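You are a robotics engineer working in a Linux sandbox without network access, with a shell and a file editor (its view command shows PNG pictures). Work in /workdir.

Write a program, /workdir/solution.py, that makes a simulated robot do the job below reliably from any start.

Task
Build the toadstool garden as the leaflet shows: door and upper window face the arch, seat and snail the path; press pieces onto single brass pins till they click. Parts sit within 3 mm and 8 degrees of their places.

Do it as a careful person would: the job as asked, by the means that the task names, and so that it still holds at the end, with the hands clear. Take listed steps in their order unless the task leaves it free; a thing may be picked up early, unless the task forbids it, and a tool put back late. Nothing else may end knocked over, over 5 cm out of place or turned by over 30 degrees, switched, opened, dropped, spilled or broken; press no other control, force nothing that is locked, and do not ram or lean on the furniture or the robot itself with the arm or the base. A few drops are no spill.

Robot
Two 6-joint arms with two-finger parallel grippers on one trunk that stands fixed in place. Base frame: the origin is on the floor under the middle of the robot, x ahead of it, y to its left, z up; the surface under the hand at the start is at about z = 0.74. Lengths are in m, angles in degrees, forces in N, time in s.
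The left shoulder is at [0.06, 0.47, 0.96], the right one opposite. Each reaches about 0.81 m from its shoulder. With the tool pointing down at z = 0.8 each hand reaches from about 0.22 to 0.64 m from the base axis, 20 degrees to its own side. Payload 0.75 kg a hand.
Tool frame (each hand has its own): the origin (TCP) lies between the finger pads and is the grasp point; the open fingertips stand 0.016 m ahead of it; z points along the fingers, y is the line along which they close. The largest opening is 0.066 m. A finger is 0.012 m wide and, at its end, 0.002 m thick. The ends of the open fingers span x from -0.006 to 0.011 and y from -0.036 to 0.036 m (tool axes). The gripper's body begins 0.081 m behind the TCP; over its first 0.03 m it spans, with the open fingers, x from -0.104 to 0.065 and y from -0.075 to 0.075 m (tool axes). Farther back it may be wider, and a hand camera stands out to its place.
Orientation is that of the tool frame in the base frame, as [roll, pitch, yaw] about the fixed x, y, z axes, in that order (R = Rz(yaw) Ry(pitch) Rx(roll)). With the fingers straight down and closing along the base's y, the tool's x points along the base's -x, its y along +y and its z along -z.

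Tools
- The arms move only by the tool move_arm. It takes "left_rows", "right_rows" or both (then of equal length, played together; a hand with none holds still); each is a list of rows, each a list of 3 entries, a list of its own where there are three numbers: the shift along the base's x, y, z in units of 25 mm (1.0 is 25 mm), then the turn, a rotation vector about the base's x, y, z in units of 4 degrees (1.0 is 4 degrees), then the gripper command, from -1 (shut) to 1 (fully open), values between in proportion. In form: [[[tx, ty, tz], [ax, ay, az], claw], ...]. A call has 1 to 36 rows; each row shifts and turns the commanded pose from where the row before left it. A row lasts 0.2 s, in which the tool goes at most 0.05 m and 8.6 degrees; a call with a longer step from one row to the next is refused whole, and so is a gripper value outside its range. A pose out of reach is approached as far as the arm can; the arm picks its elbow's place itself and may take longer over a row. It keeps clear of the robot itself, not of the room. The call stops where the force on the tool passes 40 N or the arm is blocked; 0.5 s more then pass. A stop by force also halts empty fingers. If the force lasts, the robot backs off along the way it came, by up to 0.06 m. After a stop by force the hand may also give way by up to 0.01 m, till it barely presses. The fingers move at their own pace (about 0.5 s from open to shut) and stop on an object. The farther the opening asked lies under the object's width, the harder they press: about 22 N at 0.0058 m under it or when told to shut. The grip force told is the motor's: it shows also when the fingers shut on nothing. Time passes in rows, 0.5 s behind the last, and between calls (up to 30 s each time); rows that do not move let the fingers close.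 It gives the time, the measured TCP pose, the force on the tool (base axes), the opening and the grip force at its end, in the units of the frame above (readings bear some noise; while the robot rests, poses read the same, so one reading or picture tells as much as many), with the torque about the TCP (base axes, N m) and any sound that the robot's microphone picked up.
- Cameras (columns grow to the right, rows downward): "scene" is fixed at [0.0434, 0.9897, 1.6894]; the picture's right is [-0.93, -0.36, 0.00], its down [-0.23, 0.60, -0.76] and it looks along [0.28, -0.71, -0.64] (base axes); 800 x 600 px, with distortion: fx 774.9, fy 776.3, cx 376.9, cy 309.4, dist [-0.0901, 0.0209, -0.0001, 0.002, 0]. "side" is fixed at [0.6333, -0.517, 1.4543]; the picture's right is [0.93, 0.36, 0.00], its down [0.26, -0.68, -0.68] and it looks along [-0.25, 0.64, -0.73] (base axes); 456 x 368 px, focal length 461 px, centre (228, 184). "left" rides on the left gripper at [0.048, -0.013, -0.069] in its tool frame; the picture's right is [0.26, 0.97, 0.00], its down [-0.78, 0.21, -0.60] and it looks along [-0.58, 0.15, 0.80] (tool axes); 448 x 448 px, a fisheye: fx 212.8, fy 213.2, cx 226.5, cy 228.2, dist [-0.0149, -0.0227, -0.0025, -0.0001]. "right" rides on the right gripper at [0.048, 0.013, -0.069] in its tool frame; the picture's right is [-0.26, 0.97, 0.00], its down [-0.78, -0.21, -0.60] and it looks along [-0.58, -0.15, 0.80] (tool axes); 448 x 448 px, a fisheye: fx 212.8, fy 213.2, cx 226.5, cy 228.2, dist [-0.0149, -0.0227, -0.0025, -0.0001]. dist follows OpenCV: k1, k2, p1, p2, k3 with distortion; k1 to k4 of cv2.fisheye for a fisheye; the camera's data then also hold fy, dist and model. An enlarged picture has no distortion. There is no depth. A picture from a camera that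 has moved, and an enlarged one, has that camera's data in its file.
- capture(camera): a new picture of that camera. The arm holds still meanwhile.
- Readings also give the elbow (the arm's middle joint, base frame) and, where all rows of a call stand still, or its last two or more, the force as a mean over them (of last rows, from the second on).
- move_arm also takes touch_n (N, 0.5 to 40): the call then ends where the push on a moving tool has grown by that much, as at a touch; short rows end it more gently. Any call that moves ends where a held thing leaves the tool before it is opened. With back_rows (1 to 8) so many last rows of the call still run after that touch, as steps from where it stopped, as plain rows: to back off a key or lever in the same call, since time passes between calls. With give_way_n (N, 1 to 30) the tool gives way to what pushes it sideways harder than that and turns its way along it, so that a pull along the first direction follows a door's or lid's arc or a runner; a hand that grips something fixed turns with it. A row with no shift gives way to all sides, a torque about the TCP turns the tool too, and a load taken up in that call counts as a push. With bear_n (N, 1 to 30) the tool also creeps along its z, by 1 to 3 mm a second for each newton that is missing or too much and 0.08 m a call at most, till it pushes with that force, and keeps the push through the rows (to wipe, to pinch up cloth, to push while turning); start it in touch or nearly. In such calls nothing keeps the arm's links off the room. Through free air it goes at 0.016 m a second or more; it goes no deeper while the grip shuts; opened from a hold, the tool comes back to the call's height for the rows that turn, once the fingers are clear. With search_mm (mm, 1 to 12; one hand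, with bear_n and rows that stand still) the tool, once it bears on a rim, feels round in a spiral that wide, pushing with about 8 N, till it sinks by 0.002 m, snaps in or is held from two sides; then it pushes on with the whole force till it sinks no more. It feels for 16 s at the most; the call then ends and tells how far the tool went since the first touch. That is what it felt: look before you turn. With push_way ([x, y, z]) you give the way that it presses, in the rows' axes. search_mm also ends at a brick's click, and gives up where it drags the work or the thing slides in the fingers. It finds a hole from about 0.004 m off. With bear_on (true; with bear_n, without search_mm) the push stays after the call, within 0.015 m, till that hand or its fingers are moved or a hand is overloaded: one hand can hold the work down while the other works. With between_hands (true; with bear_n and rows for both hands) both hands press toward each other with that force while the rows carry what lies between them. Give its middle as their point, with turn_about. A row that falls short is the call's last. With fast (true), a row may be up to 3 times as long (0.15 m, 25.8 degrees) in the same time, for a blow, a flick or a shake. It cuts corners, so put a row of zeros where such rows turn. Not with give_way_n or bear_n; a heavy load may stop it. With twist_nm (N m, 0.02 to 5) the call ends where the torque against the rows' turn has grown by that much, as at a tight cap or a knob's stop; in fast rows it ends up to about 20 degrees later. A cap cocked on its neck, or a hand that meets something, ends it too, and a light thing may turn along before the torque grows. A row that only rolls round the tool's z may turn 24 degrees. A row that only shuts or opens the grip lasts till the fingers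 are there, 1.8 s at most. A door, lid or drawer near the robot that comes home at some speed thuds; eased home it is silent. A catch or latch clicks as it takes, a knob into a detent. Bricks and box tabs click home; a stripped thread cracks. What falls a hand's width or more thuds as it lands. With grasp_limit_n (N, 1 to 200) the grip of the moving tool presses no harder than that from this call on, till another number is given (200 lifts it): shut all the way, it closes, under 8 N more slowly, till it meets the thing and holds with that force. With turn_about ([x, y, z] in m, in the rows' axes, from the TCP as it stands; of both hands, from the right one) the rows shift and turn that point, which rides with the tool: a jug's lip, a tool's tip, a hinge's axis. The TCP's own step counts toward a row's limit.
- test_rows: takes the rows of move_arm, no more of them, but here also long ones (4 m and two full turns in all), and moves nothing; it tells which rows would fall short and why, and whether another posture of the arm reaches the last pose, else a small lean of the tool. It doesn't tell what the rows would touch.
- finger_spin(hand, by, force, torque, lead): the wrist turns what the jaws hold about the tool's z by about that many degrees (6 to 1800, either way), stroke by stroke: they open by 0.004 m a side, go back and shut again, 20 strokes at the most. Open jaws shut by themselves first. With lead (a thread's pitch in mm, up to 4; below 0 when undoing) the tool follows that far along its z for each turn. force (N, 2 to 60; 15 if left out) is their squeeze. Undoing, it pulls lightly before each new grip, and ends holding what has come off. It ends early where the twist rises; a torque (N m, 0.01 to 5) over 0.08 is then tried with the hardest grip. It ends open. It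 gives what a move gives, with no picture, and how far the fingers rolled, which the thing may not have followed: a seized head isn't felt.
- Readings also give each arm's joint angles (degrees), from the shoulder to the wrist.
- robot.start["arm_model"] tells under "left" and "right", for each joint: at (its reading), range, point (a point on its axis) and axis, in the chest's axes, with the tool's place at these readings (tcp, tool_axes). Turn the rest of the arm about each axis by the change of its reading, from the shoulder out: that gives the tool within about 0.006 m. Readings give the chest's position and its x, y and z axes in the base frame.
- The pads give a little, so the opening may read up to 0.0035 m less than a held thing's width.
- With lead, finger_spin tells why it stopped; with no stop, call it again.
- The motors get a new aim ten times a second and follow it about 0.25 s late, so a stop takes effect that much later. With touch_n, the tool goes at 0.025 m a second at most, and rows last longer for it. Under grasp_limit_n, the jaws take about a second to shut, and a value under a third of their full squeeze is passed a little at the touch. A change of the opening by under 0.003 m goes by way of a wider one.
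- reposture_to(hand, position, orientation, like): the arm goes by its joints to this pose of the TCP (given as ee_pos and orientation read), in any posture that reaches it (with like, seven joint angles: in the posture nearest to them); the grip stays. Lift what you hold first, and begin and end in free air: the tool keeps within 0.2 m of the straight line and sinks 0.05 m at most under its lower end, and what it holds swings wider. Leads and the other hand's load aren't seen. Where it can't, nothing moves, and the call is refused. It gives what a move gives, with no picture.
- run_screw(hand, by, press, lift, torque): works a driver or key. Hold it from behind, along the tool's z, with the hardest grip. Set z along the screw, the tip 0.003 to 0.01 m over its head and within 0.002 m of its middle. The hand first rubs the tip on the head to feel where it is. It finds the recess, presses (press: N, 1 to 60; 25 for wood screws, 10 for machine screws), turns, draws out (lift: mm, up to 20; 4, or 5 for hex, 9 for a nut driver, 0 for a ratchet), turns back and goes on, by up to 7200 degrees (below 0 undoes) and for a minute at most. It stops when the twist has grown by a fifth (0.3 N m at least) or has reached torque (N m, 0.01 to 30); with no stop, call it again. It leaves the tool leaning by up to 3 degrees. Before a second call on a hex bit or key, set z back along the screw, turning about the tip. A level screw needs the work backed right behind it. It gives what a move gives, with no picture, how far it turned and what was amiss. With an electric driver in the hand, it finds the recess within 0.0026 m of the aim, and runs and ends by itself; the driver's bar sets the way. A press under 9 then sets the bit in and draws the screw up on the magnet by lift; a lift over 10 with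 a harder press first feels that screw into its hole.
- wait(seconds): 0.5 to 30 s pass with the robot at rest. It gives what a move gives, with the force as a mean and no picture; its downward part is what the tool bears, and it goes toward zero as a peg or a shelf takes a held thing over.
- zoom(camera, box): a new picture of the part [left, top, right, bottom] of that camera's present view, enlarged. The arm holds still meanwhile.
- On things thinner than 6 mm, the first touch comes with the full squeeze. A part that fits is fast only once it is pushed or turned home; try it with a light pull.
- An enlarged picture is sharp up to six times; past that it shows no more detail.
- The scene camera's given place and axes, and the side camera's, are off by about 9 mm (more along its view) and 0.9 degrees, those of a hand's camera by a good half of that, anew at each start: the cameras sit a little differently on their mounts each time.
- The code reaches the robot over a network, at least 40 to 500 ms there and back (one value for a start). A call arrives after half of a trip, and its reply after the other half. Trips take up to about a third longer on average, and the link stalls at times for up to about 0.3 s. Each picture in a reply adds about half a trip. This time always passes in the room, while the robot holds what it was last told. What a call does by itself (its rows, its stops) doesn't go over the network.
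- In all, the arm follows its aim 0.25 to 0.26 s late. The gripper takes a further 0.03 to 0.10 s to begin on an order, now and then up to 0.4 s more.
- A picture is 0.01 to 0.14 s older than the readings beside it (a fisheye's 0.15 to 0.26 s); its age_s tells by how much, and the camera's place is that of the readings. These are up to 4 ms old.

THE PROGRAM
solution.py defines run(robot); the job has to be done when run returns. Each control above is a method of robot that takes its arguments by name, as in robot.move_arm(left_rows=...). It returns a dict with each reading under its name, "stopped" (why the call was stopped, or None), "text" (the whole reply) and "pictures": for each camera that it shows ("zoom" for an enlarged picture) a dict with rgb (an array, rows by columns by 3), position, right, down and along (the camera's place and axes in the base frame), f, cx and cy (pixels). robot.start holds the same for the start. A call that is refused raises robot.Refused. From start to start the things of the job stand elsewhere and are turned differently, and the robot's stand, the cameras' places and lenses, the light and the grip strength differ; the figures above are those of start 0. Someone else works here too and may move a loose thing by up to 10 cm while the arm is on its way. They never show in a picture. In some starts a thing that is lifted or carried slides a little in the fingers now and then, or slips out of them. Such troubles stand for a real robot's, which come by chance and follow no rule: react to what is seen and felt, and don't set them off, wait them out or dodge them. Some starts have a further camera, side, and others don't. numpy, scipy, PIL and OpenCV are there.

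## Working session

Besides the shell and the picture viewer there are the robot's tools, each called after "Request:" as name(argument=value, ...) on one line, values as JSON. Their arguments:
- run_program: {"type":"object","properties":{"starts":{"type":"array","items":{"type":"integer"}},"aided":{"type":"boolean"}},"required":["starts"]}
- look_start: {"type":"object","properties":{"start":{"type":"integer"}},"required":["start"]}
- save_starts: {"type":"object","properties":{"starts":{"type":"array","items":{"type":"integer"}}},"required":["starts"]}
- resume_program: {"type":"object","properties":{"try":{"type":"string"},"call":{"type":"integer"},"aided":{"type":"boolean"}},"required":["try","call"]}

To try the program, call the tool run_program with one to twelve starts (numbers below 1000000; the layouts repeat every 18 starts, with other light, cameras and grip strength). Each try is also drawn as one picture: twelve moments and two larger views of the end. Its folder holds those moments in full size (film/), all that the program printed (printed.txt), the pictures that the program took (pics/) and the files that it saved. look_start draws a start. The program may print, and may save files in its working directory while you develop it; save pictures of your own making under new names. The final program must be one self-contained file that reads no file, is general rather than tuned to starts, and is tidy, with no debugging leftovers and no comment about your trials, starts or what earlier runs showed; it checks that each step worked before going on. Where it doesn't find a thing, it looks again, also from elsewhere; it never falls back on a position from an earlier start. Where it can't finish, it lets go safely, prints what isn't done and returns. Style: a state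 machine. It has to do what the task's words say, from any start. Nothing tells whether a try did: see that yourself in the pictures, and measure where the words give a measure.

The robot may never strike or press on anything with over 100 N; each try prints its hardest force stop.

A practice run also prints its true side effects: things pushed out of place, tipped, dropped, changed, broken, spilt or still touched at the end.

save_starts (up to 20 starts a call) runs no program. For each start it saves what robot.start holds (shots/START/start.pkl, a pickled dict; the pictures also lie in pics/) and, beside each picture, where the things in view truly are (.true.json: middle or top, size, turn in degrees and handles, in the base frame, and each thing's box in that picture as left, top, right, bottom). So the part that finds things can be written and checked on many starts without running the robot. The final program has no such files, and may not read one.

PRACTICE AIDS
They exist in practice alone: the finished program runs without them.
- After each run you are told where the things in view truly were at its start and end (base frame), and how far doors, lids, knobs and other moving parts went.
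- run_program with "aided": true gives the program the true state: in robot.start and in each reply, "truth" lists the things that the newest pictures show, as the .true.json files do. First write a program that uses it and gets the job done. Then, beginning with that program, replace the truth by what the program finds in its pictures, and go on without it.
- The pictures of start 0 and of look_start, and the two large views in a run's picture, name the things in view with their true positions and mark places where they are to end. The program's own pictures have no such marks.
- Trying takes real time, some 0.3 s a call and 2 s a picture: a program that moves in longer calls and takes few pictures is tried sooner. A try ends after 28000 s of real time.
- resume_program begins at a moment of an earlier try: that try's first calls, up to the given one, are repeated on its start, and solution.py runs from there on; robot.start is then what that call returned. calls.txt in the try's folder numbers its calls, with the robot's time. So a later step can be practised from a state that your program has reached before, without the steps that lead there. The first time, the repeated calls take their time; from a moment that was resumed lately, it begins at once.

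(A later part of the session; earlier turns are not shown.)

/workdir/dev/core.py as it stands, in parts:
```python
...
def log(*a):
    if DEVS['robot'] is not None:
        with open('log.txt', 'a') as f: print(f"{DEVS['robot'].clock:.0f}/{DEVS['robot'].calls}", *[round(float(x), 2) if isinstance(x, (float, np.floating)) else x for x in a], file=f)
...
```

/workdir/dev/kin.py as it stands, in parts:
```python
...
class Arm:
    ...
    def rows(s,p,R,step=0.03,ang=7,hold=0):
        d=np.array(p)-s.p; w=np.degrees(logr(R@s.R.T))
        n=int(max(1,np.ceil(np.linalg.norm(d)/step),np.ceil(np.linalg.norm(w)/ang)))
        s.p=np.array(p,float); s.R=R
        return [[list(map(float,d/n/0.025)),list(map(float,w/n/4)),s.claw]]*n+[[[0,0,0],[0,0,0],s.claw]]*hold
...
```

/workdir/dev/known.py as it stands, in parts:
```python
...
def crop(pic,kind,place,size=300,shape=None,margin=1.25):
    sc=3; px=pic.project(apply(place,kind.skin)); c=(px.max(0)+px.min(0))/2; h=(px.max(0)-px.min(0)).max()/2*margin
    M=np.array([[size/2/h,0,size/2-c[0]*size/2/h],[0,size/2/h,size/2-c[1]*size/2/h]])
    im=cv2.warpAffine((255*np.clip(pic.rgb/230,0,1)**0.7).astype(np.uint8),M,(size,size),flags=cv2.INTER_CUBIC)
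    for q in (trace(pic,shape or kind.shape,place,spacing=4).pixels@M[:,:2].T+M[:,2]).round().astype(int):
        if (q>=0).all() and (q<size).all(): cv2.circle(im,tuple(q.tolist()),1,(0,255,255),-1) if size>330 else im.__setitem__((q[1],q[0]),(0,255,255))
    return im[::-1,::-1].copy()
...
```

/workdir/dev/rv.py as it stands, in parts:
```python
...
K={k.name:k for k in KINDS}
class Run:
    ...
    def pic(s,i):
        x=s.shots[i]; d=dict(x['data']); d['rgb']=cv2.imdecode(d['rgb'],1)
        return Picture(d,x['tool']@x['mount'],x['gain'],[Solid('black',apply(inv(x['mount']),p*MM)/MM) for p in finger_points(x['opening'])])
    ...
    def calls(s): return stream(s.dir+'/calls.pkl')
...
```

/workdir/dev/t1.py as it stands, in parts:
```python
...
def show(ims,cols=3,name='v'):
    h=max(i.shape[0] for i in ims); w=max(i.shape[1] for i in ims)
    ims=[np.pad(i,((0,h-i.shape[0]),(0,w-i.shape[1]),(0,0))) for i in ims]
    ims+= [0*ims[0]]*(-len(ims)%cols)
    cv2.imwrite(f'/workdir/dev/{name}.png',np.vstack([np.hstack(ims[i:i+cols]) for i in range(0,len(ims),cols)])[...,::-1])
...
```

Request:
run_program(starts=[45,48,50,51,52,53,54,55,56], aided=true)

```text
start 45: the program ran to its end; ended at 1334 s after 862 calls; force stops 0; side effects: none; picture: runs/020_start45/film.png
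truly, at the start (base frame, m): garden base middle [0.487, 0.029, 0.753], turned -91.0 degrees; picket fence middle [0.636, -0.174, 0.755], turned 133.0 degrees; picket fence middle [0.666, -0.268, 0.755], turned -4.0 degrees; picket fence middle [0.572, -0.173, 0.755], turned 78.0 degrees; picket fence middle [0.295, -0.042, 0.755], turned -167.0 degrees; rose arch middle [0.52, -0.203, 0.768], turned -97.0 degrees; blue garden seat middle [0.317, -0.089, 0.755], turned 160.0 degrees; orange snail middle [0.352, -0.029, 0.756], turned 7.0 degrees; battery tea light middle [0.311, 0.178, 0.757], turned -77.0 degrees; lower cottage storey middle [0.392, 0.223, 0.763], turned -172.0 degrees; upper cottage storey middle [0.648, 0.039, 0.767], turned -15.0 degrees; red cottage roof middle [0.603, 0.245, 0.771], turned 165.0 degrees; stone well middle [0.433, -0.233, 0.75], turned -1.0 degrees; tiny yellow toadstool middle [0.404, -0.18, 0.758], turned -163.0 degrees; tiny purple toadstool middle [0.355, -0.261, 0.758], turned -136.0 degrees; tiny orange toadstool middle [0.282, 0.115, 0.758], turned 80.0 degrees
truly, at the end (base frame, m): garden base middle [0.487, 0.029, 0.753], turned -91.0 degrees; picket fence middle [0.453, 0.136, 0.773], turned 0.0 degrees; picket fence middle [0.417, 0.085, 0.773], turned 89.0 degrees; picket fence middle [0.415, -0.025, 0.773], turned 90.0 degrees; picket fence middle [0.449, -0.077, 0.773], turned 179.0 degrees; rose arch middle [0.416, 0.03, 0.786], turned -92.0 degrees; blue garden seat middle [0.453, -0.004, 0.773], turned 178.0 degrees; orange snail middle [0.503, -0.068, 0.774], turned -91.0 degrees; battery tea light middle [0.519, 0.029, 0.775], turned -5.0 degrees; lower cottage storey middle [0.518, 0.03, 0.781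], turned -91.0 degrees; upper cottage storey middle [0.518, 0.03, 0.824], turned -93.0 degrees; red cottage roof middle [0.518, 0.03, 0.872], turned 122.0 degrees; stone well middle [0.452, -0.043, 0.768], turned 16.0 degrees; tiny yellow toadstool middle [0.498, 0.101, 0.776], turned -122.0 degrees; tiny purple toadstool middle [0.452, 0.1, 0.776], turned 168.0 degrees; tiny orange toadstool middle [0.494, -0.026, 0.776], turned -126.0 degrees
trouble: the fingers missed the upper storey
the garden is built
cpu 73 shots 158 MB 351

start 48: the program ran to its end; ended at 1432 s after 861 calls; force stops 0; side effects: none; picture: runs/020_start48/film.png
truly, at the start (base frame, m): garden base middle [0.512, -0.039, 0.753], turned -86.0 degrees; picket fence middle [0.687, -0.158, 0.755], turned 135.0 degrees; picket fence middle [0.519, -0.221, 0.755], turned -40.0 degrees; picket fence middle [0.571, -0.283, 0.755], turned -33.0 degrees; picket fence middle [0.355, -0.192, 0.755], turned -116.0 degrees; rose arch middle [0.569, -0.214, 0.768], turned -82.0 degrees; blue garden seat middle [0.421, -0.29, 0.755], turned -148.0 degrees; orange snail middle [0.343, -0.271, 0.756], turned 111.0 degrees; battery tea light middle [0.425, 0.219, 0.757], turned -105.0 degrees; lower cottage storey middle [0.44, 0.142, 0.763], turned -81.0 degrees; upper cottage storey middle [0.539, 0.192, 0.767], turned -115.0 degrees; red cottage roof middle [0.643, 0.173, 0.771], turned -85.0 degrees; stone well middle [0.343, -0.117, 0.75], turned -141.0 degrees; tiny yellow toadstool middle [0.618, -0.207, 0.758], turned -145.0 degrees; tiny purple toadstool middle [0.416, -0.222, 0.758], turned -105.0 degrees; tiny orange toadstool middle [0.664, -0.049, 0.758],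 turned 140.0 degrees
truly, at the end (base frame, m): garden base middle [0.511, -0.039, 0.753], turned -86.0 degrees; picket fence middle [0.468, 0.064, 0.773], turned -176.0 degrees; picket fence middle [0.437, 0.011, 0.773], turned -86.0 degrees; picket fence middle [0.444, -0.099, 0.773], turned -86.0 degrees; picket fence middle [0.483, -0.148, 0.773], turned -176.0 degrees; rose arch middle [0.44, -0.044, 0.786], turned -87.0 degrees; blue garden seat middle [0.481, -0.075, 0.773], turned -177.0 degrees; orange snail middle [0.536, -0.134, 0.774], turned -86.0 degrees; battery tea light middle [0.543, -0.037, 0.775], turned 96.0 degrees; lower cottage storey middle [0.543, -0.036, 0.781], turned -86.0 degrees; upper cottage storey middle [0.542, -0.036, 0.824], turned -86.0 degrees; red cottage roof middle [0.542, -0.036, 0.872], turned -123.0 degrees; stone well middle [0.483, -0.114, 0.768], turned -110.0 degrees; tiny yellow toadstool middle [0.516, 0.033, 0.776], turned -152.0 degrees; tiny purple toadstool middle [0.471, 0.028, 0.776], turned 5.0 degrees; tiny orange toadstool middle [0.523, -0.094, 0.776], turned -166.0 degrees
trouble: the arm was stopped: stopped in row 9 (left hand): the held thing left the tool; the commanded pose is now the measured one
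the garden is built
cpu 70 shots 161 MB 361

start 50: the program ran to its end; ended at 926 s after 768 calls; force stops 0; side effects: none; picture: runs/020_start50/film.png
truly, at the start (base frame, m): garden base middle [0.482, -0.088, 0.753], turned -90.0 degrees; picket fence middle [0.309, -0.157, 0.755], turned 32.0 degrees; picket fence middle [0.291, -0.359, 0.755], turned -83.0 degrees; picket fence middle [0.327, -0.225, 0.755], turned 164.0 degrees; picket fence middle [0.576, -0.327, 0.755], turned 103.0 degrees; rose arch middle [0.52, -0.254, 0.768], turned -53.0 degrees; blue garden seat middle [0.448, -0.258, 0.755], turned 84.0 degrees; orange snail middle [0.621, -0.096, 0.756], turned -125.0 degrees; battery tea light middle [0.373, -0.292, 0.757], turned -99.0 degrees; lower cottage storey middle [0.318, 0.158, 0.763], turned 153.0 degrees; upper cottage storey middle [0.468, 0.104, 0.767], turned -108.0 degrees; red cottage roof middle [0.619, 0.131, 0.771], turned -90.0 degrees; stone well middle [0.628, -0.148, 0.75], turned 74.0 degrees; tiny yellow toadstool middle [0.607, -0.233, 0.758], turned -94.0 degrees; tiny purple toadstool middle [0.296, -0.105, 0.758], turned -156.0 degrees; tiny orange toadstool middle [0.289, -0.299, 0.758], turned 145.0 degrees
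truly, at the end (base frame, m): garden base middle [0.481, -0.089, 0.753], turned -90.0 degrees; picket fence middle [0.411, -0.144, 0.773], turned 90.0 degrees; picket fence middle [0.444, 0.017, 0.773], turned 1.0 degrees; picket fence middle [0.446, -0.195, 0.773], turned -179.0 degrees; picket fence middle [0.41, -0.034, 0.773], turned 90.0 degrees; rose arch middle [0.41, -0.089, 0.786], turned 91.0 degrees; blue garden seat middle [0.448, -0.122, 0.773], turned -179.0 degrees; orange snail middle [0.498, -0.185, 0.774], turned -90.0 degrees; battery tea light middle [0.512, -0.088, 0.775], turned -27.0 degrees; lower cottage storey middle [0.513, -0.089, 0.781], turned -90.0 degrees; upper cottage storey middle [0.514, -0.089, 0.824], turned -88.0 degrees; red cottage roof middle [0.515, -0.089, 0.872], turned -133.0 degrees; stone well middle [0.447, -0.162, 0.768], turned 138.0 degrees; tiny yellow toadstool middle [0.491, -0.017, 0.776], turned -94.0 degrees; tiny purple toadstool middle [0.445, -0.019, 0.776], turned -175.0 degrees; tiny orange toadstool middle [0.489, -0.144, 0.776], turned 81.0 degrees
the garden is built
cpu 78 shots 131 MB 356

start 51: the program ran to its end; ended at 952 s after 780 calls; force stops 0; side effects: none; picture: runs/020_start51/film.png
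truly, at the start (base frame, m): garden base middle [0.479, 0.022, 0.753], turned -91.0 degrees; picket fence middle [0.575, -0.239, 0.755], turned 113.0 degrees; picket fence middle [0.62, -0.138, 0.755], turned -90.0 degrees; picket fence middle [0.341, 0.011, 0.755], turned 44.0 degrees; picket fence middle [0.295, -0.126, 0.755], turned 90.0 degrees; rose arch middle [0.513, -0.151, 0.768], turned -78.0 degrees; blue garden seat middle [0.334, -0.15, 0.755], turned -69.0 degrees; orange snail middle [0.433, -0.138, 0.756], turned -174.0 degrees; battery tea light middle [0.322, 0.169, 0.757], turned -87.0 degrees; lower cottage storey middle [0.407, 0.197, 0.763], turned -75.0 degrees; upper cottage storey middle [0.474, 0.274, 0.767], turned -101.0 degrees; red cottage roof middle [0.626, 0.228, 0.771], turned -87.0 degrees; stone well middle [0.525, -0.228, 0.75], turned 145.0 degrees; tiny yellow toadstool middle [0.646, -0.199, 0.758], turned 83.0 degrees; tiny purple toadstool middle [0.578, -0.156, 0.758], turned -84.0 degrees; tiny orange toadstool middle [0.424, -0.193, 0.758], turned 169.0 degrees
truly, at the end (base frame, m): garden base middle [0.479, 0.022, 0.753], turned -91.0 degrees; picket fence middle [0.441, -0.084, 0.773], turned 179.0 degrees; picket fence middle [0.408, 0.078, 0.773], turned -91.0 degrees; picket fence middle [0.443, 0.129, 0.773], turned -1.0 degrees; picket fence middle [0.407, -0.033, 0.773], turned 89.0 degrees; rose arch middle [0.408, 0.023, 0.786], turned -92.0 degrees; blue garden seat middle [0.445, -0.011, 0.773], turned 180.0 degrees; orange snail middle [0.494, -0.075, 0.774], turned -91.0 degrees; battery tea light middle [0.511, 0.021, 0.775], turned -131.0 degrees; lower cottage storey middle [0.511, 0.022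, 0.781], turned -90.0 degrees; upper cottage storey middle [0.51, 0.022, 0.824], turned -90.0 degrees; red cottage roof middle [0.51, 0.022, 0.872], turned -102.0 degrees; stone well middle [0.444, -0.051, 0.768], turned -149.0 degrees; tiny yellow toadstool middle [0.489, 0.094, 0.776], turned 175.0 degrees; tiny purple toadstool middle [0.443, 0.092, 0.776], turned 7.0 degrees; tiny orange toadstool middle [0.486, -0.033, 0.776], turned -102.0 degrees
trouble: the well is not where it was
the garden is built
cpu 66 shots 154 MB 350

start 52: the program ran to its end; ended at 1125 s after 850 calls; force stops 0; side effects: none; picture: runs/020_start52/film.png
truly, at the start (base frame, m): garden base middle [0.491, 0.017, 0.753], turned -90.0 degrees; picket fence middle [0.332, -0.107, 0.755], turned 147.0 degrees; picket fence middle [0.344, -0.178, 0.755], turned 60.0 degrees; picket fence middle [0.266, -0.149, 0.755], turned 102.0 degrees; picket fence middle [0.692, -0.231, 0.755], turned 81.0 degrees; rose arch middle [0.54, -0.154, 0.768], turned -57.0 degrees; blue garden seat middle [0.626, 0.117, 0.755], turned -65.0 degrees; orange snail middle [0.439, -0.217, 0.756], turned 94.0 degrees; battery tea light middle [0.356, 0.109, 0.757], turned 70.0 degrees; lower cottage storey middle [0.405, 0.212, 0.763], turned -77.0 degrees; upper cottage storey middle [0.485, 0.242, 0.767], turned -110.0 degrees; red cottage roof middle [0.589, 0.236, 0.771], turned -88.0 degrees; stone well middle [0.642, -0.1, 0.75], turned 138.0 degrees; tiny yellow toadstool middle [0.412, -0.15, 0.758], turned -176.0 degrees; tiny purple toadstool middle [0.372, -0.252, 0.758], turned 11.0 degrees; tiny orange toadstool middle [0.591, -0.183, 0.758], turned 101.0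 degrees
truly, at the end (base frame, m): garden base middle [0.49, 0.017, 0.753], turned -90.0 degrees; picket fence middle [0.455, -0.089, 0.773], turned -180.0 degrees; picket fence middle [0.419, -0.039, 0.773], turned 89.0 degrees; picket fence middle [0.419, 0.072, 0.773], turned -90.0 degrees; picket fence middle [0.454, 0.123, 0.773], turned -180.0 degrees; rose arch middle [0.419, 0.016, 0.786], turned -91.0 degrees; blue garden seat middle [0.457, -0.017, 0.773], turned -180.0 degrees; orange snail middle [0.507, -0.079, 0.774], turned -90.0 degrees; battery tea light middle [0.522, 0.016, 0.775], turned 40.0 degrees; lower cottage storey middle [0.522, 0.017, 0.781], turned -90.0 degrees; upper cottage storey middle [0.523, 0.016, 0.824], turned -90.0 degrees; red cottage roof middle [0.523, 0.016, 0.872], turned -132.0 degrees; stone well middle [0.457, -0.056, 0.768], turned -120.0 degrees; tiny yellow toadstool middle [0.5, 0.089, 0.776], turned 115.0 degrees; tiny purple toadstool middle [0.454, 0.087, 0.776], turned 133.0 degrees; tiny orange toadstool middle [0.499, -0.038, 0.776], turned 131.0 degrees
trouble: the arm was stopped: stopped in row 9 (left hand): the held thing left the tool; the commanded pose is now the measured one
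the garden is built
cpu 71 shots 161 MB 361

start 53: the program ran to its end; ended at 1106 s after 874 calls; force stops 0; side effects: none; picture: runs/020_start53/film.png
truly, at the start (base frame, m): garden base middle [0.482, 0.112, 0.753], turned -90.0 degrees; picket fence middle [0.391, -0.103, 0.755], turned -113.0 degrees; picket fence middle [0.616, -0.095, 0.755], turned -97.0 degrees; picket fence middle [0.626, 0.116, 0.755], turned -68.0 degrees; picket fence middle [0.562, -0.123, 0.755], turned 97.0 degrees; rose arch middle [0.506, -0.078, 0.768], turned -65.0 degrees; blue garden seat middle [0.348, 0.0, 0.755], turned -141.0 degrees; orange snail middle [0.671, -0.144, 0.756], turned -138.0 degrees; battery tea light middle [0.331, 0.066, 0.757], turned -99.0 degrees; lower cottage storey middle [0.43, 0.329, 0.763], turned -69.0 degrees; upper cottage storey middle [0.319, 0.264, 0.767], turned 168.0 degrees; red cottage roof middle [0.59, 0.333, 0.771], turned -90.0 degrees; stone well middle [0.455, -0.063, 0.75], turned 134.0 degrees; tiny yellow toadstool middle [0.309, -0.06, 0.758], turned -6.0 degrees; tiny purple toadstool middle [0.344, 0.13, 0.758], turned -17.0 degrees; tiny orange toadstool middle [0.274, 0.11, 0.758], turned 15.0 degrees
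truly, at the end (base frame, m): garden base middle [0.482, 0.112, 0.753], turned -90.0 degrees; picket fence middle [0.446, 0.006, 0.773], turned -180.0 degrees; picket fence middle [0.411, 0.166, 0.773], turned -90.0 degrees; picket fence middle [0.446, 0.218, 0.773], turned 0.0 degrees; picket fence middle [0.411, 0.057, 0.773], turned 88.0 degrees; rose arch middle [0.411, 0.112, 0.786], turned -91.0 degrees; blue garden seat middle [0.449, 0.079, 0.773], turned 179.0 degrees; orange snail middle [0.499, 0.008, 0.774], turned 92.0 degrees; battery tea light middle [0.514, 0.112, 0.775], turned -86.0 degrees; lower cottage storey middle [0.515, 0.112, 0.781], turned -90.0 degrees; upper cottage storey middle [0.514, 0.112, 0.824], turned -90.0 degrees; red cottage roof middle [0.514, 0.113, 0.872], turned -120.0 degrees; stone well middle [0.448, 0.039, 0.768], turned 161.0 degrees; tiny yellow toadstool middle [0.492, 0.184, 0.776], turned 25.0 degrees; tiny purple toadstool middle [0.446, 0.182, 0.776], turned -60.0 degrees; tiny orange toadstool middle [0.49, 0.057, 0.776], turned 147.0 degrees
the garden is built
cpu 73 shots 143 MB 350

start 54: the program ran to its end; ended at 1239 s after 769 calls; force stops 0; side effects: none; picture: runs/020_start54/film.png
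truly, at the start (base frame, m): garden base middle [0.483, 0.11, 0.753], turned -89.0 degrees; picket fence middle [0.615, 0.215, 0.755], turned -56.0 degrees; picket fence middle [0.584, -0.132, 0.755], turned 158.0 degrees; picket fence middle [0.453, -0.077, 0.755], turned 178.0 degrees; picket fence middle [0.448, -0.121, 0.755], turned -8.0 degrees; rose arch middle [0.514, -0.063, 0.768], turned -60.0 degrees; blue garden seat middle [0.572, -0.052, 0.755], turned 84.0 degrees; orange snail middle [0.338, 0.153, 0.756], turned 91.0 degrees; battery tea light middle [0.309, 0.095, 0.757], turned -41.0 degrees; lower cottage storey middle [0.397, 0.291, 0.763], turned 96.0 degrees; upper cottage storey middle [0.486, 0.342, 0.767], turned -116.0 degrees; red cottage roof middle [0.608, 0.333, 0.771], turned 93.0 degrees; stone well middle [0.646, -0.138, 0.75], turned -21.0 degrees; tiny yellow toadstool middle [0.359, 0.001, 0.758], turned -83.0 degrees; tiny purple toadstool middle [0.3, -0.093, 0.758], turned -153.0 degrees; tiny orange toadstool middle [0.309, 0.033, 0.758], turned 163.0 degrees
truly, at the end (base frame, m): garden base middle [0.483, 0.11, 0.753], turned -90.0 degrees; picket fence middle [0.413, 0.054, 0.773], turned -90.0 degrees; picket fence middle [0.446, 0.216, 0.773], turned 1.0 degrees; picket fence middle [0.412, 0.164, 0.773], turned 91.0 degrees; picket fence middle [0.448, 0.004, 0.773], turned 0.0 degrees; rose arch middle [0.412, 0.109, 0.786], turned -90.0 degrees; blue garden seat middle [0.45, 0.077, 0.773], turned -180.0 degrees; orange snail middle [0.501, 0.014, 0.774], turned -90.0 degrees; battery tea light middle [0.516, 0.11, 0.775], turned -32.0 degrees; lower cottage storey middle [0.515, 0.11, 0.781], turned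 -89.0 degrees; upper cottage storey middle [0.515, 0.11, 0.824], turned -87.0 degrees; red cottage roof middle [0.516, 0.11, 0.872], turned 65.0 degrees; stone well middle [0.45, 0.037, 0.768], turned 36.0 degrees; tiny yellow toadstool middle [0.493, 0.182, 0.776], turned -59.0 degrees; tiny purple toadstool middle [0.447, 0.18, 0.776], turned 164.0 degrees; tiny orange toadstool middle [0.492, 0.055, 0.776], turned -150.0 degrees
the garden is built
cpu 67 shots 133 MB 350

start 55: the program ran to its end; ended at 875 s after 618 calls; force stops 0; side effects: none; picture: runs/020_start55/film.png
truly, at the start (base frame, m): garden base middle [0.482, 0.062, 0.753], turned -90.0 degrees; picket fence middle [0.612, -0.186, 0.755], turned 32.0 degrees; picket fence middle [0.368, -0.159, 0.755], turned 65.0 degrees; picket fence middle [0.321, 0.099, 0.755], turned 147.0 degrees; picket fence middle [0.491, -0.184, 0.755], turned -113.0 degrees; rose arch middle [0.522, -0.113, 0.768], turned -78.0 degrees; blue garden seat middle [0.636, -0.059, 0.755], turned 136.0 degrees; orange snail middle [0.626, -0.006, 0.756], turned 87.0 degrees; battery tea light middle [0.282, 0.33, 0.757], turned 86.0 degrees; lower cottage storey middle [0.351, 0.264, 0.763], turned 9.0 degrees; upper cottage storey middle [0.468, 0.259, 0.767], turned -89.0 degrees; red cottage roof middle [0.595, 0.271, 0.771], turned -101.0 degrees; stone well middle [0.294, -0.187, 0.75], turned 145.0 degrees; tiny yellow toadstool middle [0.423, -0.139, 0.758], turned -74.0 degrees; tiny purple toadstool middle [0.337, -0.013, 0.758], turned 152.0 degrees; tiny orange toadstool middle [0.36, -0.084, 0.758], turned -124.0 degrees
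truly, at the end (base frame, m): garden base middle [0.482, 0.062, 0.753], turned -90.0 degrees; picket fence middle [0.411, 0.007, 0.773], turned 90.0 degrees; picket fence middle [0.446, -0.044, 0.773], turned 0.0 degrees; picket fence middle [0.411, 0.117, 0.773], turned 90.0 degrees; picket fence middle [0.446, 0.168, 0.773], turned -180.0 degrees; rose arch middle [0.411, 0.062, 0.786], turned -90.0 degrees; blue garden seat middle [0.449, 0.029, 0.773], turned -179.0 degrees; orange snail middle [0.626, -0.006, 0.756], turned 87.0 degrees; battery tea light middle [0.282, 0.33, 0.757], turned 86.0 degrees; lower cottage storey middle [0.351, 0.264, 0.763], turned 9.0 degrees; upper cottage storey middle [0.468, 0.259, 0.767], turned -89.0 degrees; red cottage roof middle [0.595, 0.271, 0.771], turned -101.0 degrees; stone well middle [0.294, -0.187, 0.75], turned 145.0 degrees; tiny yellow toadstool middle [0.423, -0.139, 0.758], turned -74.0 degrees; tiny purple toadstool middle [0.337, -0.013, 0.758], turned 152.0 degrees; tiny orange toadstool middle [0.36, -0.084, 0.758], turned -124.0 degrees
trouble: no way was found to fetch the snail
trouble: no way was found to fetch the snail
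trouble: no way was found to fetch the snail
trouble: no way was found to fetch the snail
trouble: no way was found to fetch the snail
not in place: snail, well, orange toadstool, purple toadstool, yellow toadstool, tea light, tree, tree, lower storey, upper storey, roof, small cap
cpu 61 shots 184 MB 354

start 56: the program ran to its end; ended at 1259 s after 814 calls; force stops 0; side effects: none; picture: runs/020_start56/film.png
truly, at the start (base frame, m): garden base middle [0.487, 0.069, 0.753], turned -87.0 degrees; picket fence middle [0.611, -0.115, 0.755], turned 32.0 degrees; picket fence middle [0.692, -0.187, 0.755], turned -119.0 degrees; picket fence middle [0.418, -0.118, 0.755], turned 102.0 degrees; picket fence middle [0.509, -0.144, 0.755], turned 151.0 degrees; rose arch middle [0.62, -0.004, 0.768], turned -72.0 degrees; blue garden seat middle [0.602, -0.175, 0.755], turned -98.0 degrees; orange snail middle [0.27, 0.028, 0.756], turned -107.0 degrees; battery tea light middle [0.321, -0.079, 0.757], turned 168.0 degrees; lower cottage storey middle [0.404, 0.257, 0.763], turned -78.0 degrees; upper cottage storey middle [0.485, 0.292, 0.767], turned -110.0 degrees; red cottage roof middle [0.582, 0.262, 0.771], turned -90.0 degrees; stone well middle [0.429, -0.211, 0.75], turned -57.0 degrees; tiny yellow toadstool middle [0.344, 0.134, 0.758], turned 47.0 degrees; tiny purple toadstool middle [0.494, -0.196, 0.758], turned -137.0 degrees; tiny orange toadstool middle [0.347, -0.004, 0.758], turned 41.0 degrees
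truly, at the end (base frame, m): garden base middle [0.486, 0.069, 0.753], turned -87.0 degrees; picket fence middle [0.413, 0.121, 0.773], turned 92.0 degrees; picket fence middle [0.445, 0.173, 0.773], turned 2.0 degrees; picket fence middle [0.455, -0.039, 0.773], turned 3.0 degrees; picket fence middle [0.418, 0.011, 0.773], turned -89.0 degrees; rose arch middle [0.415, 0.066, 0.786], turned -88.0 degrees; blue garden seat middle [0.455, 0.035, 0.773], turned -178.0 degrees; orange snail middle [0.508, -0.026, 0.774], turned -89.0 degrees; battery tea light middle [0.518, 0.071, 0.775], turned -178.0 degrees; lower cottage storey middle [0.517, 0.071, 0.781], turned -88.0 degrees; upper cottage storey middle [0.517, 0.071, 0.824], turned -87.0 degrees; red cottage roof middle [0.517, 0.071, 0.872], turned -104.0 degrees; stone well middle [0.456, -0.005, 0.768], turned -57.0 degrees; tiny yellow toadstool middle [0.493, 0.142, 0.776], turned 62.0 degrees; tiny purple toadstool middle [0.447, 0.138, 0.776], turned -170.0 degrees; tiny orange toadstool middle [0.497, 0.015, 0.776], turned 73.0 degrees
the garden is built
cpu 70 shots 139 MB 357
```

```bash
cd /workdir; python dev/sm.py 020 | sed -E 's/stopped in row ([0-9]+) \((left|right) hand\): the held thing left the tool; the comma[a-z]*/LEFT\1/g' | cut -c1-420; for s in 48 52; do grep -v -E "shot" runs/020_start$s/log.txt | grep -B9 -A2 "TROUBLE" | grep -v steer | cut -c1-150; done; grep -v -E "steer" runs/020_start53/log.txt | awk '/ITEM/{f=0} /ITEM snail/{f=1} f' | grep -E "ITEM|look|held|CHECK|shot|shut" | cut -c1-130
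```

```text
45: S19 fen fen fen fen> fen arc sna sea lam> lam welf ora pur> pur yel> yel tea tre tre low upp !1103/713 the fingers missed the upper storey! S3 upp(under 0.77 [-1.0, 1.7, 0.9]) roo(under 0.0 [0.0, -0.0, -0.0])(under 0.0 [0.0, -0.0, 0.0]) sma(under 0.87 [-1.3, 1.7, -0.0])(under 0.88 [-1.4, 1.8, -0.0])
48: S19 fen fen fen fen> fen arc sna(held 0.87 3.1 2.1) sea lam wel ora pur yel tea> tea tre tre(held 0.44 1.0 1.5)(held 0.44 0.1 0.2) low upp> upp roo{LEFT9} !1222/743 the arm was stopped: stopped in row 9 (left hand): the held ! S2 roo(under 0.02 [-0.0, 0.0, -0.0])(under 0.0 [0.0, -0.0, 0.0]) smaL(under 0.91 [-2.3, 2.1, -0.9])
50: S19 fen fen fen fenfR arc sna sea lam welp ora pur yel tea{LEFT5}(left [6.7, 4.7]) tre tre low upp roo(under 0.0 [0.0, -0.0, -0.0]) sma(under 0.82 [0.5, -2.4, -0.1])(under 0.8 [0.6, -2.1, -0.5])(under 0.79 [1.7, -1.6, -0.3])
51: S19 tre> fen fen fen fen arc sna sea lam wel(look 0.03) !464/356 the well is not where it was! S11 wel ora pur(held 0.38 0.6 0.4) yel> yel tea tre tre low upp roo(under 0.0 [0.0, -0.0, -0.0])(under 0.41 [0.8, -0.4, 0.0])(under 0.0 [0.0, -0.0, 0.0])(under 0.0 [-0.0, 0.0, 0.0]) sma
52: S19 fen fen fen fen>(held 0.79 0.8 7.2)~> fen> fen arc sna(held 0.9 2.9 0.9) sea> sea lam wel> wel orap purf yel tea tre tre low{LEFT9} !911/687 the arm was stopped: stopped in row 9 (left hand): the held ! S4 low upp(held 0.87 5.7 1.3)~ roo(under 0.0 [0.0, -0.0, 0.0])(under 0.0 [0.0, 0.0, -0.0]) sma
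53: S19 fen fen fen fen arc sna>(look 0.46)(held 0.63 4.6 6.4)~>(left [-5.5, -5.3]) sna> sna>(held 0.67 5.4 14.3)~> sna(look 0.42) sna(look 0.42)(held 0.59 3.6 3.0)pRfRfRpR(left [0.4, -8.5])(check 0.64 [-0.1,-0.4,2.2,-1.4,-1.1,2.0]) sea lamf wel ora pur yel tea tre tre(held 0.42 0.8 0.9)(held 0.41 0.1 0.1)f low upp roo(under 0.0 [0.0, 0.0, 0.0])(under 0.0 [0.0, -0.0, 0.0])(under 0.0 [0.0, -0.0, -0.0])(under 0.0 [0.0,
54: S19 fen fen fen fen> fen arc sna sea> sea lam wel ora pur yel tea tre tre low upp roo(under 0.0 [0.0, 0.0, 0.0])(under 0.0 [-0.0, -0.0, 0.0])(under 0.0 [0.0, 0.0, 0.0]) sma
55: S19 fen fen fen fen> fen arc sea> sea lam> lam !502/384 no way was found to fetch the snail! S12 tre>(held 0.43 0.7 1.2) !604/452 no way was found to fetch the snail! S12 !672/494 no way was found to fetch the snail! S12 !736/535 no way was found to fetch the snail! S12 !802/576 no way was found to fetch the snail! S12
56: S19 fen fen fen fen>(held 0.79 0.3 5.7)~> fen> fen arc sna sea> sea lam wel ora pur> pur yel tea(held 0.93 2.8 1.6){LEFT3} tre tre(held 0.37 0.6 1.2)(held 0.34 0.1 2.1)fp lowp upp roo(under 0.0 [0.0, 0.0, 0.0])(under 0.0 [-0.0, 0.0, 0.0])(under 0.0 [0.0, 0.0, -0.0]) sma
1216/740   down [-0.5  0.6 -0.5 -0.  -0.1 -0.6]
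1217/741   shut 19.8 20.0 [ 0.2  0.5 -0.1 -0.1 -0.2 -0.7]
1222/743    ! stopped in row 9 (left hand): the held thing left the tool; the commanded pose is now the measured one ['stopped in row 9 (left hand): t
1222/743 TROUBLE the arm was stopped: stopped in row 9 (left hand): the held thing left the tool; the commanded pose is now the measured one
1311/786 survey 2 [('smal', 365, 225, 6), ('roof', 646, 188, 1)]
1317/787 ITEM roof (0, 32, 84, 0) from [646.4 188.1] left [ 0.  0. 45.] tilt 46.0 cost 2.82
901/679   look 0.83 [-0.4 -0.2  0.1 -0.  -0.   0.2]
906/684   down [-0.7 -0.3 -1.   0.1  0.1 -0.1]
908/685   shut 54.4 56.0 [-1.1  0.1 -0.8  0.2  0.4 -0.2]
911/687    ! stopped in row 9 (left hand): the held thing left the tool; the commanded pose is now the measured one ['stopped in row 9 (left hand): th
911/687 TROUBLE the arm was stopped: stopped in row 9 (left hand): the held thing left the tool; the commanded pose is now the measured one
982/730    marks lower storey 389.6 197.4 -77
982/730 survey 4 [('roof', 589, 243, 1), ('uppe', 484, 247, -109), ('smal', 314, 289, 4), ('lowe', 404, 225, -77)]
379/266 ITEM snail aside [ 380. -105.] from [ 663.6 -152.6] right [ 3.  0. 22.] tilt 40.0 cost 4.63
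385/269    shot 67
385/269   look 0.46 [-1.3 -1.   0.6 -0.  -0.  -3.9]
391/275   shut 10.8 11.8 [-0.3 -0.4 -0.3  0.1 -0.2  3.5]
398/278    shot 68
398/278   held 0.63 102 [-4.6  0.9  2.2  0.6 -6.4 -2.9] 10.8
405/280    shot 69
405/280   held 0.62 105 [ 0.1  0.   0.3 -0.4 -0.1 -0.9] 10.8
425/299 ITEM snail aside [380. -40.] from [545.2 -94.9] right [ 3.  0. 22.] tilt 20.0 cost 2.88
429/302    shot 70
429/302   look 0.52 [-2.4 -3.8  0.   0.   0.   0.3]
429/302 ITEM snail aside [380. -40.] from [542.8 -98.8] right [ 3.  0. 22.] tilt 20.0 cost 2.8
431/304    shot 71
431/304   look 0.57 [-0.2  0.1  0.  -0.  -0.   0.1]
437/310   shut 10.8 11.8 [ 1.3  0.1 -0.2  1.1 -1.2  0. ]
443/313    shot 72
443/313   held 0.67 106 [ -4.4  -0.1   5.4   3.5 -14.3   1.3] 10.8
448/315    shot 73
448/315   held 0.64 117 [ 0.1  0.  -0.2  0.2 -0.  -0.1] 10.8
456/322 ITEM snail (100, 17, 0, 0) from [ 379.7 -104.6] right [ 3.  0. 22.] tilt 30.0 cost 6.34
463/325    shot 74
463/325   look 0.42 [-3.5 -4.4 -0.1 -0.  -0.   1.4]
463/325 ITEM snail (100, 17, 0, 0) from [ 376.2 -109. ] right [ 3.  0. 22.] tilt 30.0 cost 6.02
465/327    shot 75
465/327   look 0.42 [ 0.  -0.4 -0.  -0.  -0.  -0.1]
470/332   shut 11.0 11.8 [ 1.  -0.7  0.8  0.4 -0.8  0.6]
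479/335    shot 76
479/335   held 0.59 105 [-0.5  0.9 -3.6  2.2  3.   1.6] 11.0
481/337    shot 77
481/337   held 0.59 104 [-0.1 -0.1  0.4 -0.1 -0.1  0. ] 11.0
508/367    shot 78
508/367   held 0.57 106 [ 0.1  0.  -0.3 -0.1  1.6 -1. ] 10.8
513/371    shot 79
513/371   held 0.6 106 [ 0.   0.  -0.1 -0.   0.3 -0.3] 10.8
539/399    shot 80
539/399   held 0.59 106 [ 0.2  0.  -0.3  0.1  0.6 -0.8] 10.8
555/416    shot 81
555/416   held 0.58 104 [ 0.2  0.1  0.  -0.9  0.2  0.2] 10.8
580/444    shot 82
580/444   held 0.53 107 [-0.2 -0.4 -0.2  0.4  3.  -1.7] 10.8
585/448    shot 83
585/448   held 0.54 107 [-0.2  0.   0.1 -0.1  0.8 -0.3] 10.8
607/472    shot 84
607/472   held 0.63 107 [-0.5  0.2 -0.3  0.6  0.2  0.4] 10.8
612/475    shot 85
612/475  CHECK snail 0.64 [-0.1 -0.4  2.2 -1.4 -1.1  2. ]
```

```bash
cd /workdir/dev && cat > x1.py <<'E'
from rv import *
for s in (50,56,48,52):
    r=Run(20,s); C=r.calls(); n=[i for i,c in enumerate(C) if c[2].get('stopped')][0]; print(s)
    for name,kw,rep in C[n-2:n+2]:
        side='left' if 'left_rows' in kw or kw.get('camera')=='left' else 'right'; rows=kw.get(side+'_rows',[])
        print('  ',name,len(rows),'claw',[round(x[2],2) for x in rows[:1]],'dz',np.round(np.cumsum([x[0][2]*25 for x in rows]))[:12],'pos',np.round(np.array(rep[side+'_ee_pos'])*1000),'open',rep[side+'_opening'],rep[side+'_grip_force'],round(rep['clock'],1),rep['text'].count('thud'))
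    if s in(48,52):
        nm='roof' if s==48 else 'lower'
        print([(x['centre'],x['yaw'],x['tilt']) for c in (C[n-12:n][::-1],C[n:]) for x in [[x for q in c for x in q[2].get('truth') or [] if nm in x['name']][0]]])
E
python x1.py
```

```text
50Traceback (most recent call last):
  File "/workdir/dev/x1.py", line 6, in <module>
    print('  ',name,len(rows),'claw',[round(x[2],2) for x in rows[:1]],'dz',np.round(np.cumsum([x[0][2]*25 for x in rows]))[:12],'pos',np.round(np.array(rep[side+'_ee_pos'])*1000),'open',rep[side+'_opening'],rep[side+'_grip_force'],round(rep['clock'],1),rep['text'].count('thud'))
                                                                                                                                                         ~~~^^^^^^^^^^^^^^^^
KeyError: 'right_ee_pos'
```

```bash
cd /workdir/dev && sed -i "s/side='left' if 'left_rows' in kw or kw.get('camera')=='left' else 'right'/side='left' if 'left_ee_pos' in rep else 'right'/; s/for name,kw,rep in C\[n-2:n+2\]:/for name,kw,rep in [c for c in C[n-2:n+2] if c[0]=='move_arm']:/" x1.py && python x1.py
```

```text
50
   move_arm 0 claw [] dz [] pos [ 398.  437. 1067.] open 0.0366 0.0 677.1 0
   move_arm 0 claw [] dz [] pos [ 399.  437. 1067.] open 0.0366 0.1 678.6 0
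   move_arm 0 claw [] dz [] pos [ 399.  437. 1067.] open 0.0366 0.0 679.5 0
56
   move_arm 1 claw [0.28] dz [0.] pos [520.  78. 783.] open 0.0431 4.1 990.2 0
   move_arm 6 claw [0.28] dz [30. 40. 49. 57. 65. 65.] pos [520.  77. 797.] open 0.0418 0.1 991.7 0
   move_arm 2 claw [0.28] dz [30. 59.] pos [524.  75. 834.] open 0.0418 0.0 993.1 0
48
   move_arm 1 claw [-1.0] dz [0.] pos [639. 173. 795.] open 0.0198 33.1 1217.2 0
   move_arm 3 claw [-1.0] dz [18. 22. 22.] pos [636. 176. 797.] open 0.0198 33.3 1218.8 0
   move_arm 16 claw [-1.0] dz [ 15.  41.  65.  86. 108. 129. 129. 113. 113. 113. 113. 113.] pos [635. 171. 931.] open 0.0 25.8 1221.5 0
   move_arm 2 claw [-1.0] dz [9. 9.] pos [636. 171. 930.] open 0.0 25.7 1222.9 0
[([0.64, 0.177, 0.774], -84.0, 1), ([0.647, 0.19, 0.771], -79.0, 0)]
52
   move_arm 1 claw [-1.0] dz [0.] pos [399. 208. 789.] open 0.0544 31.3 907.5 0
   move_arm 3 claw [-1.0] dz [16. 23. 23.] pos [399. 208. 801.] open 0.0544 30.6 908.7 0
   move_arm 20 claw [-1.0] dz [26. 49. 72. 95. 95. 88. 92. 95. 97. 99. 99. 99.] pos [430. 170. 895.] open 0.0 22.8 911.2 0
   move_arm 2 claw [-1.0] dz [3. 3.] pos [431. 170. 896.] open 0.0 21.5 912.2 0
[([0.405, 0.213, 0.775], -77.0, 0), ([0.405, 0.221, 0.763], -78.0, 0)]
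```

```bash
cd /workdir/dev && grep -v -E "shot" ../runs/020_start45/log.txt | grep -B12 "TROUBLE" | grep -v steer | cut -c1-150; cat > x1.py <<'E'
from known import *
ims=[]
for s in (48,51,53,55,56,50):
    r=Run(20,s); L=[l.split() for l in open(r.dir+'/log.txt') if ' held ' in l]; H=[(i,a) for t,i,a in r.keep if t=='held']
    k=int(np.argmin([float(l[2]) for l in L])); i,a=H[k]; ims.append(crop(r.pic(i),K[a[0]],a[1],340)); print(s,i,L[k][2:4],end=';')
show(ims,3)
E
python x1.py
```

```text
1087/701  CHECK lower storey 0.84 [-1.   0.3  0.8  0.2 -0.4 -0.4]
1087/701 ITEM upper storey (0, 32, 40, 0) from [647.9  51.8] left [ 0.  0. 52.] tilt 46.0 cost 17.1
1092/704   look 0.96 [0.3 0.4 0.3 0.  0.  0. ]
1100/711   down [-0.6  0.1 -1.2  0.8  0.4  0.7]
1102/712   shut 45.6 11.8 [-1.6 -0.7 -1.3  0.7  0.6  0.5]
1103/713 TROUBLE the fingers missed the upper storeyTraceback (most recent call last):
  File "/workdir/dev/x1.py", line 5, in <module>
    k=int(np.argmin([float(l[2]) for l in L])); i,a=H[k]; ims.append(crop(r.pic(i),K[a[0]],a[1],340)); print(s,i,L[k][2:4],end=';')
                     ~~~~~^^^^^^
ValueError: could not convert string to float: 'stopped'
```

View /workdir/dev/v.png

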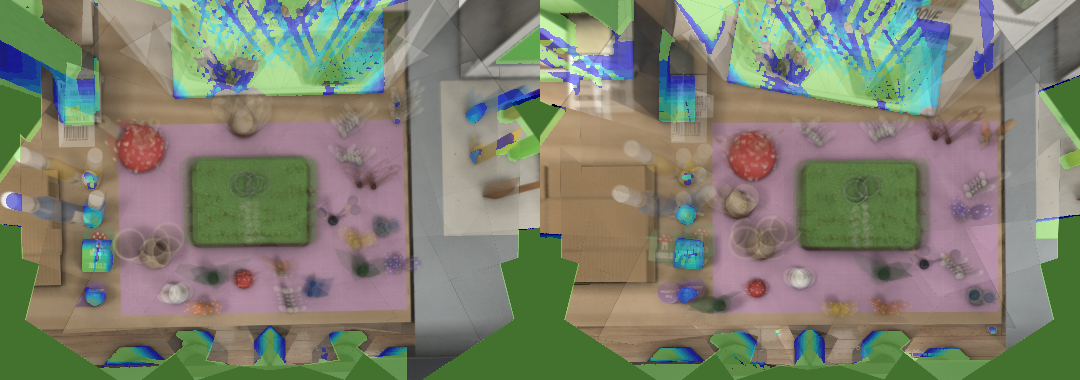

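```bash
cd /workdir/dev && sed -i "s/if ' held ' in l\]/if l.split()[1]=='held']/" x1.py && python x1.py
```

```text
48 111 ['0.44', '290'];51 114 ['0.38', '125'];53 122 ['0.41', '271'];55 103 ['0.43', '261'];56 118 ['0.34', '279'];50 109 ['0.49', '222'];
```

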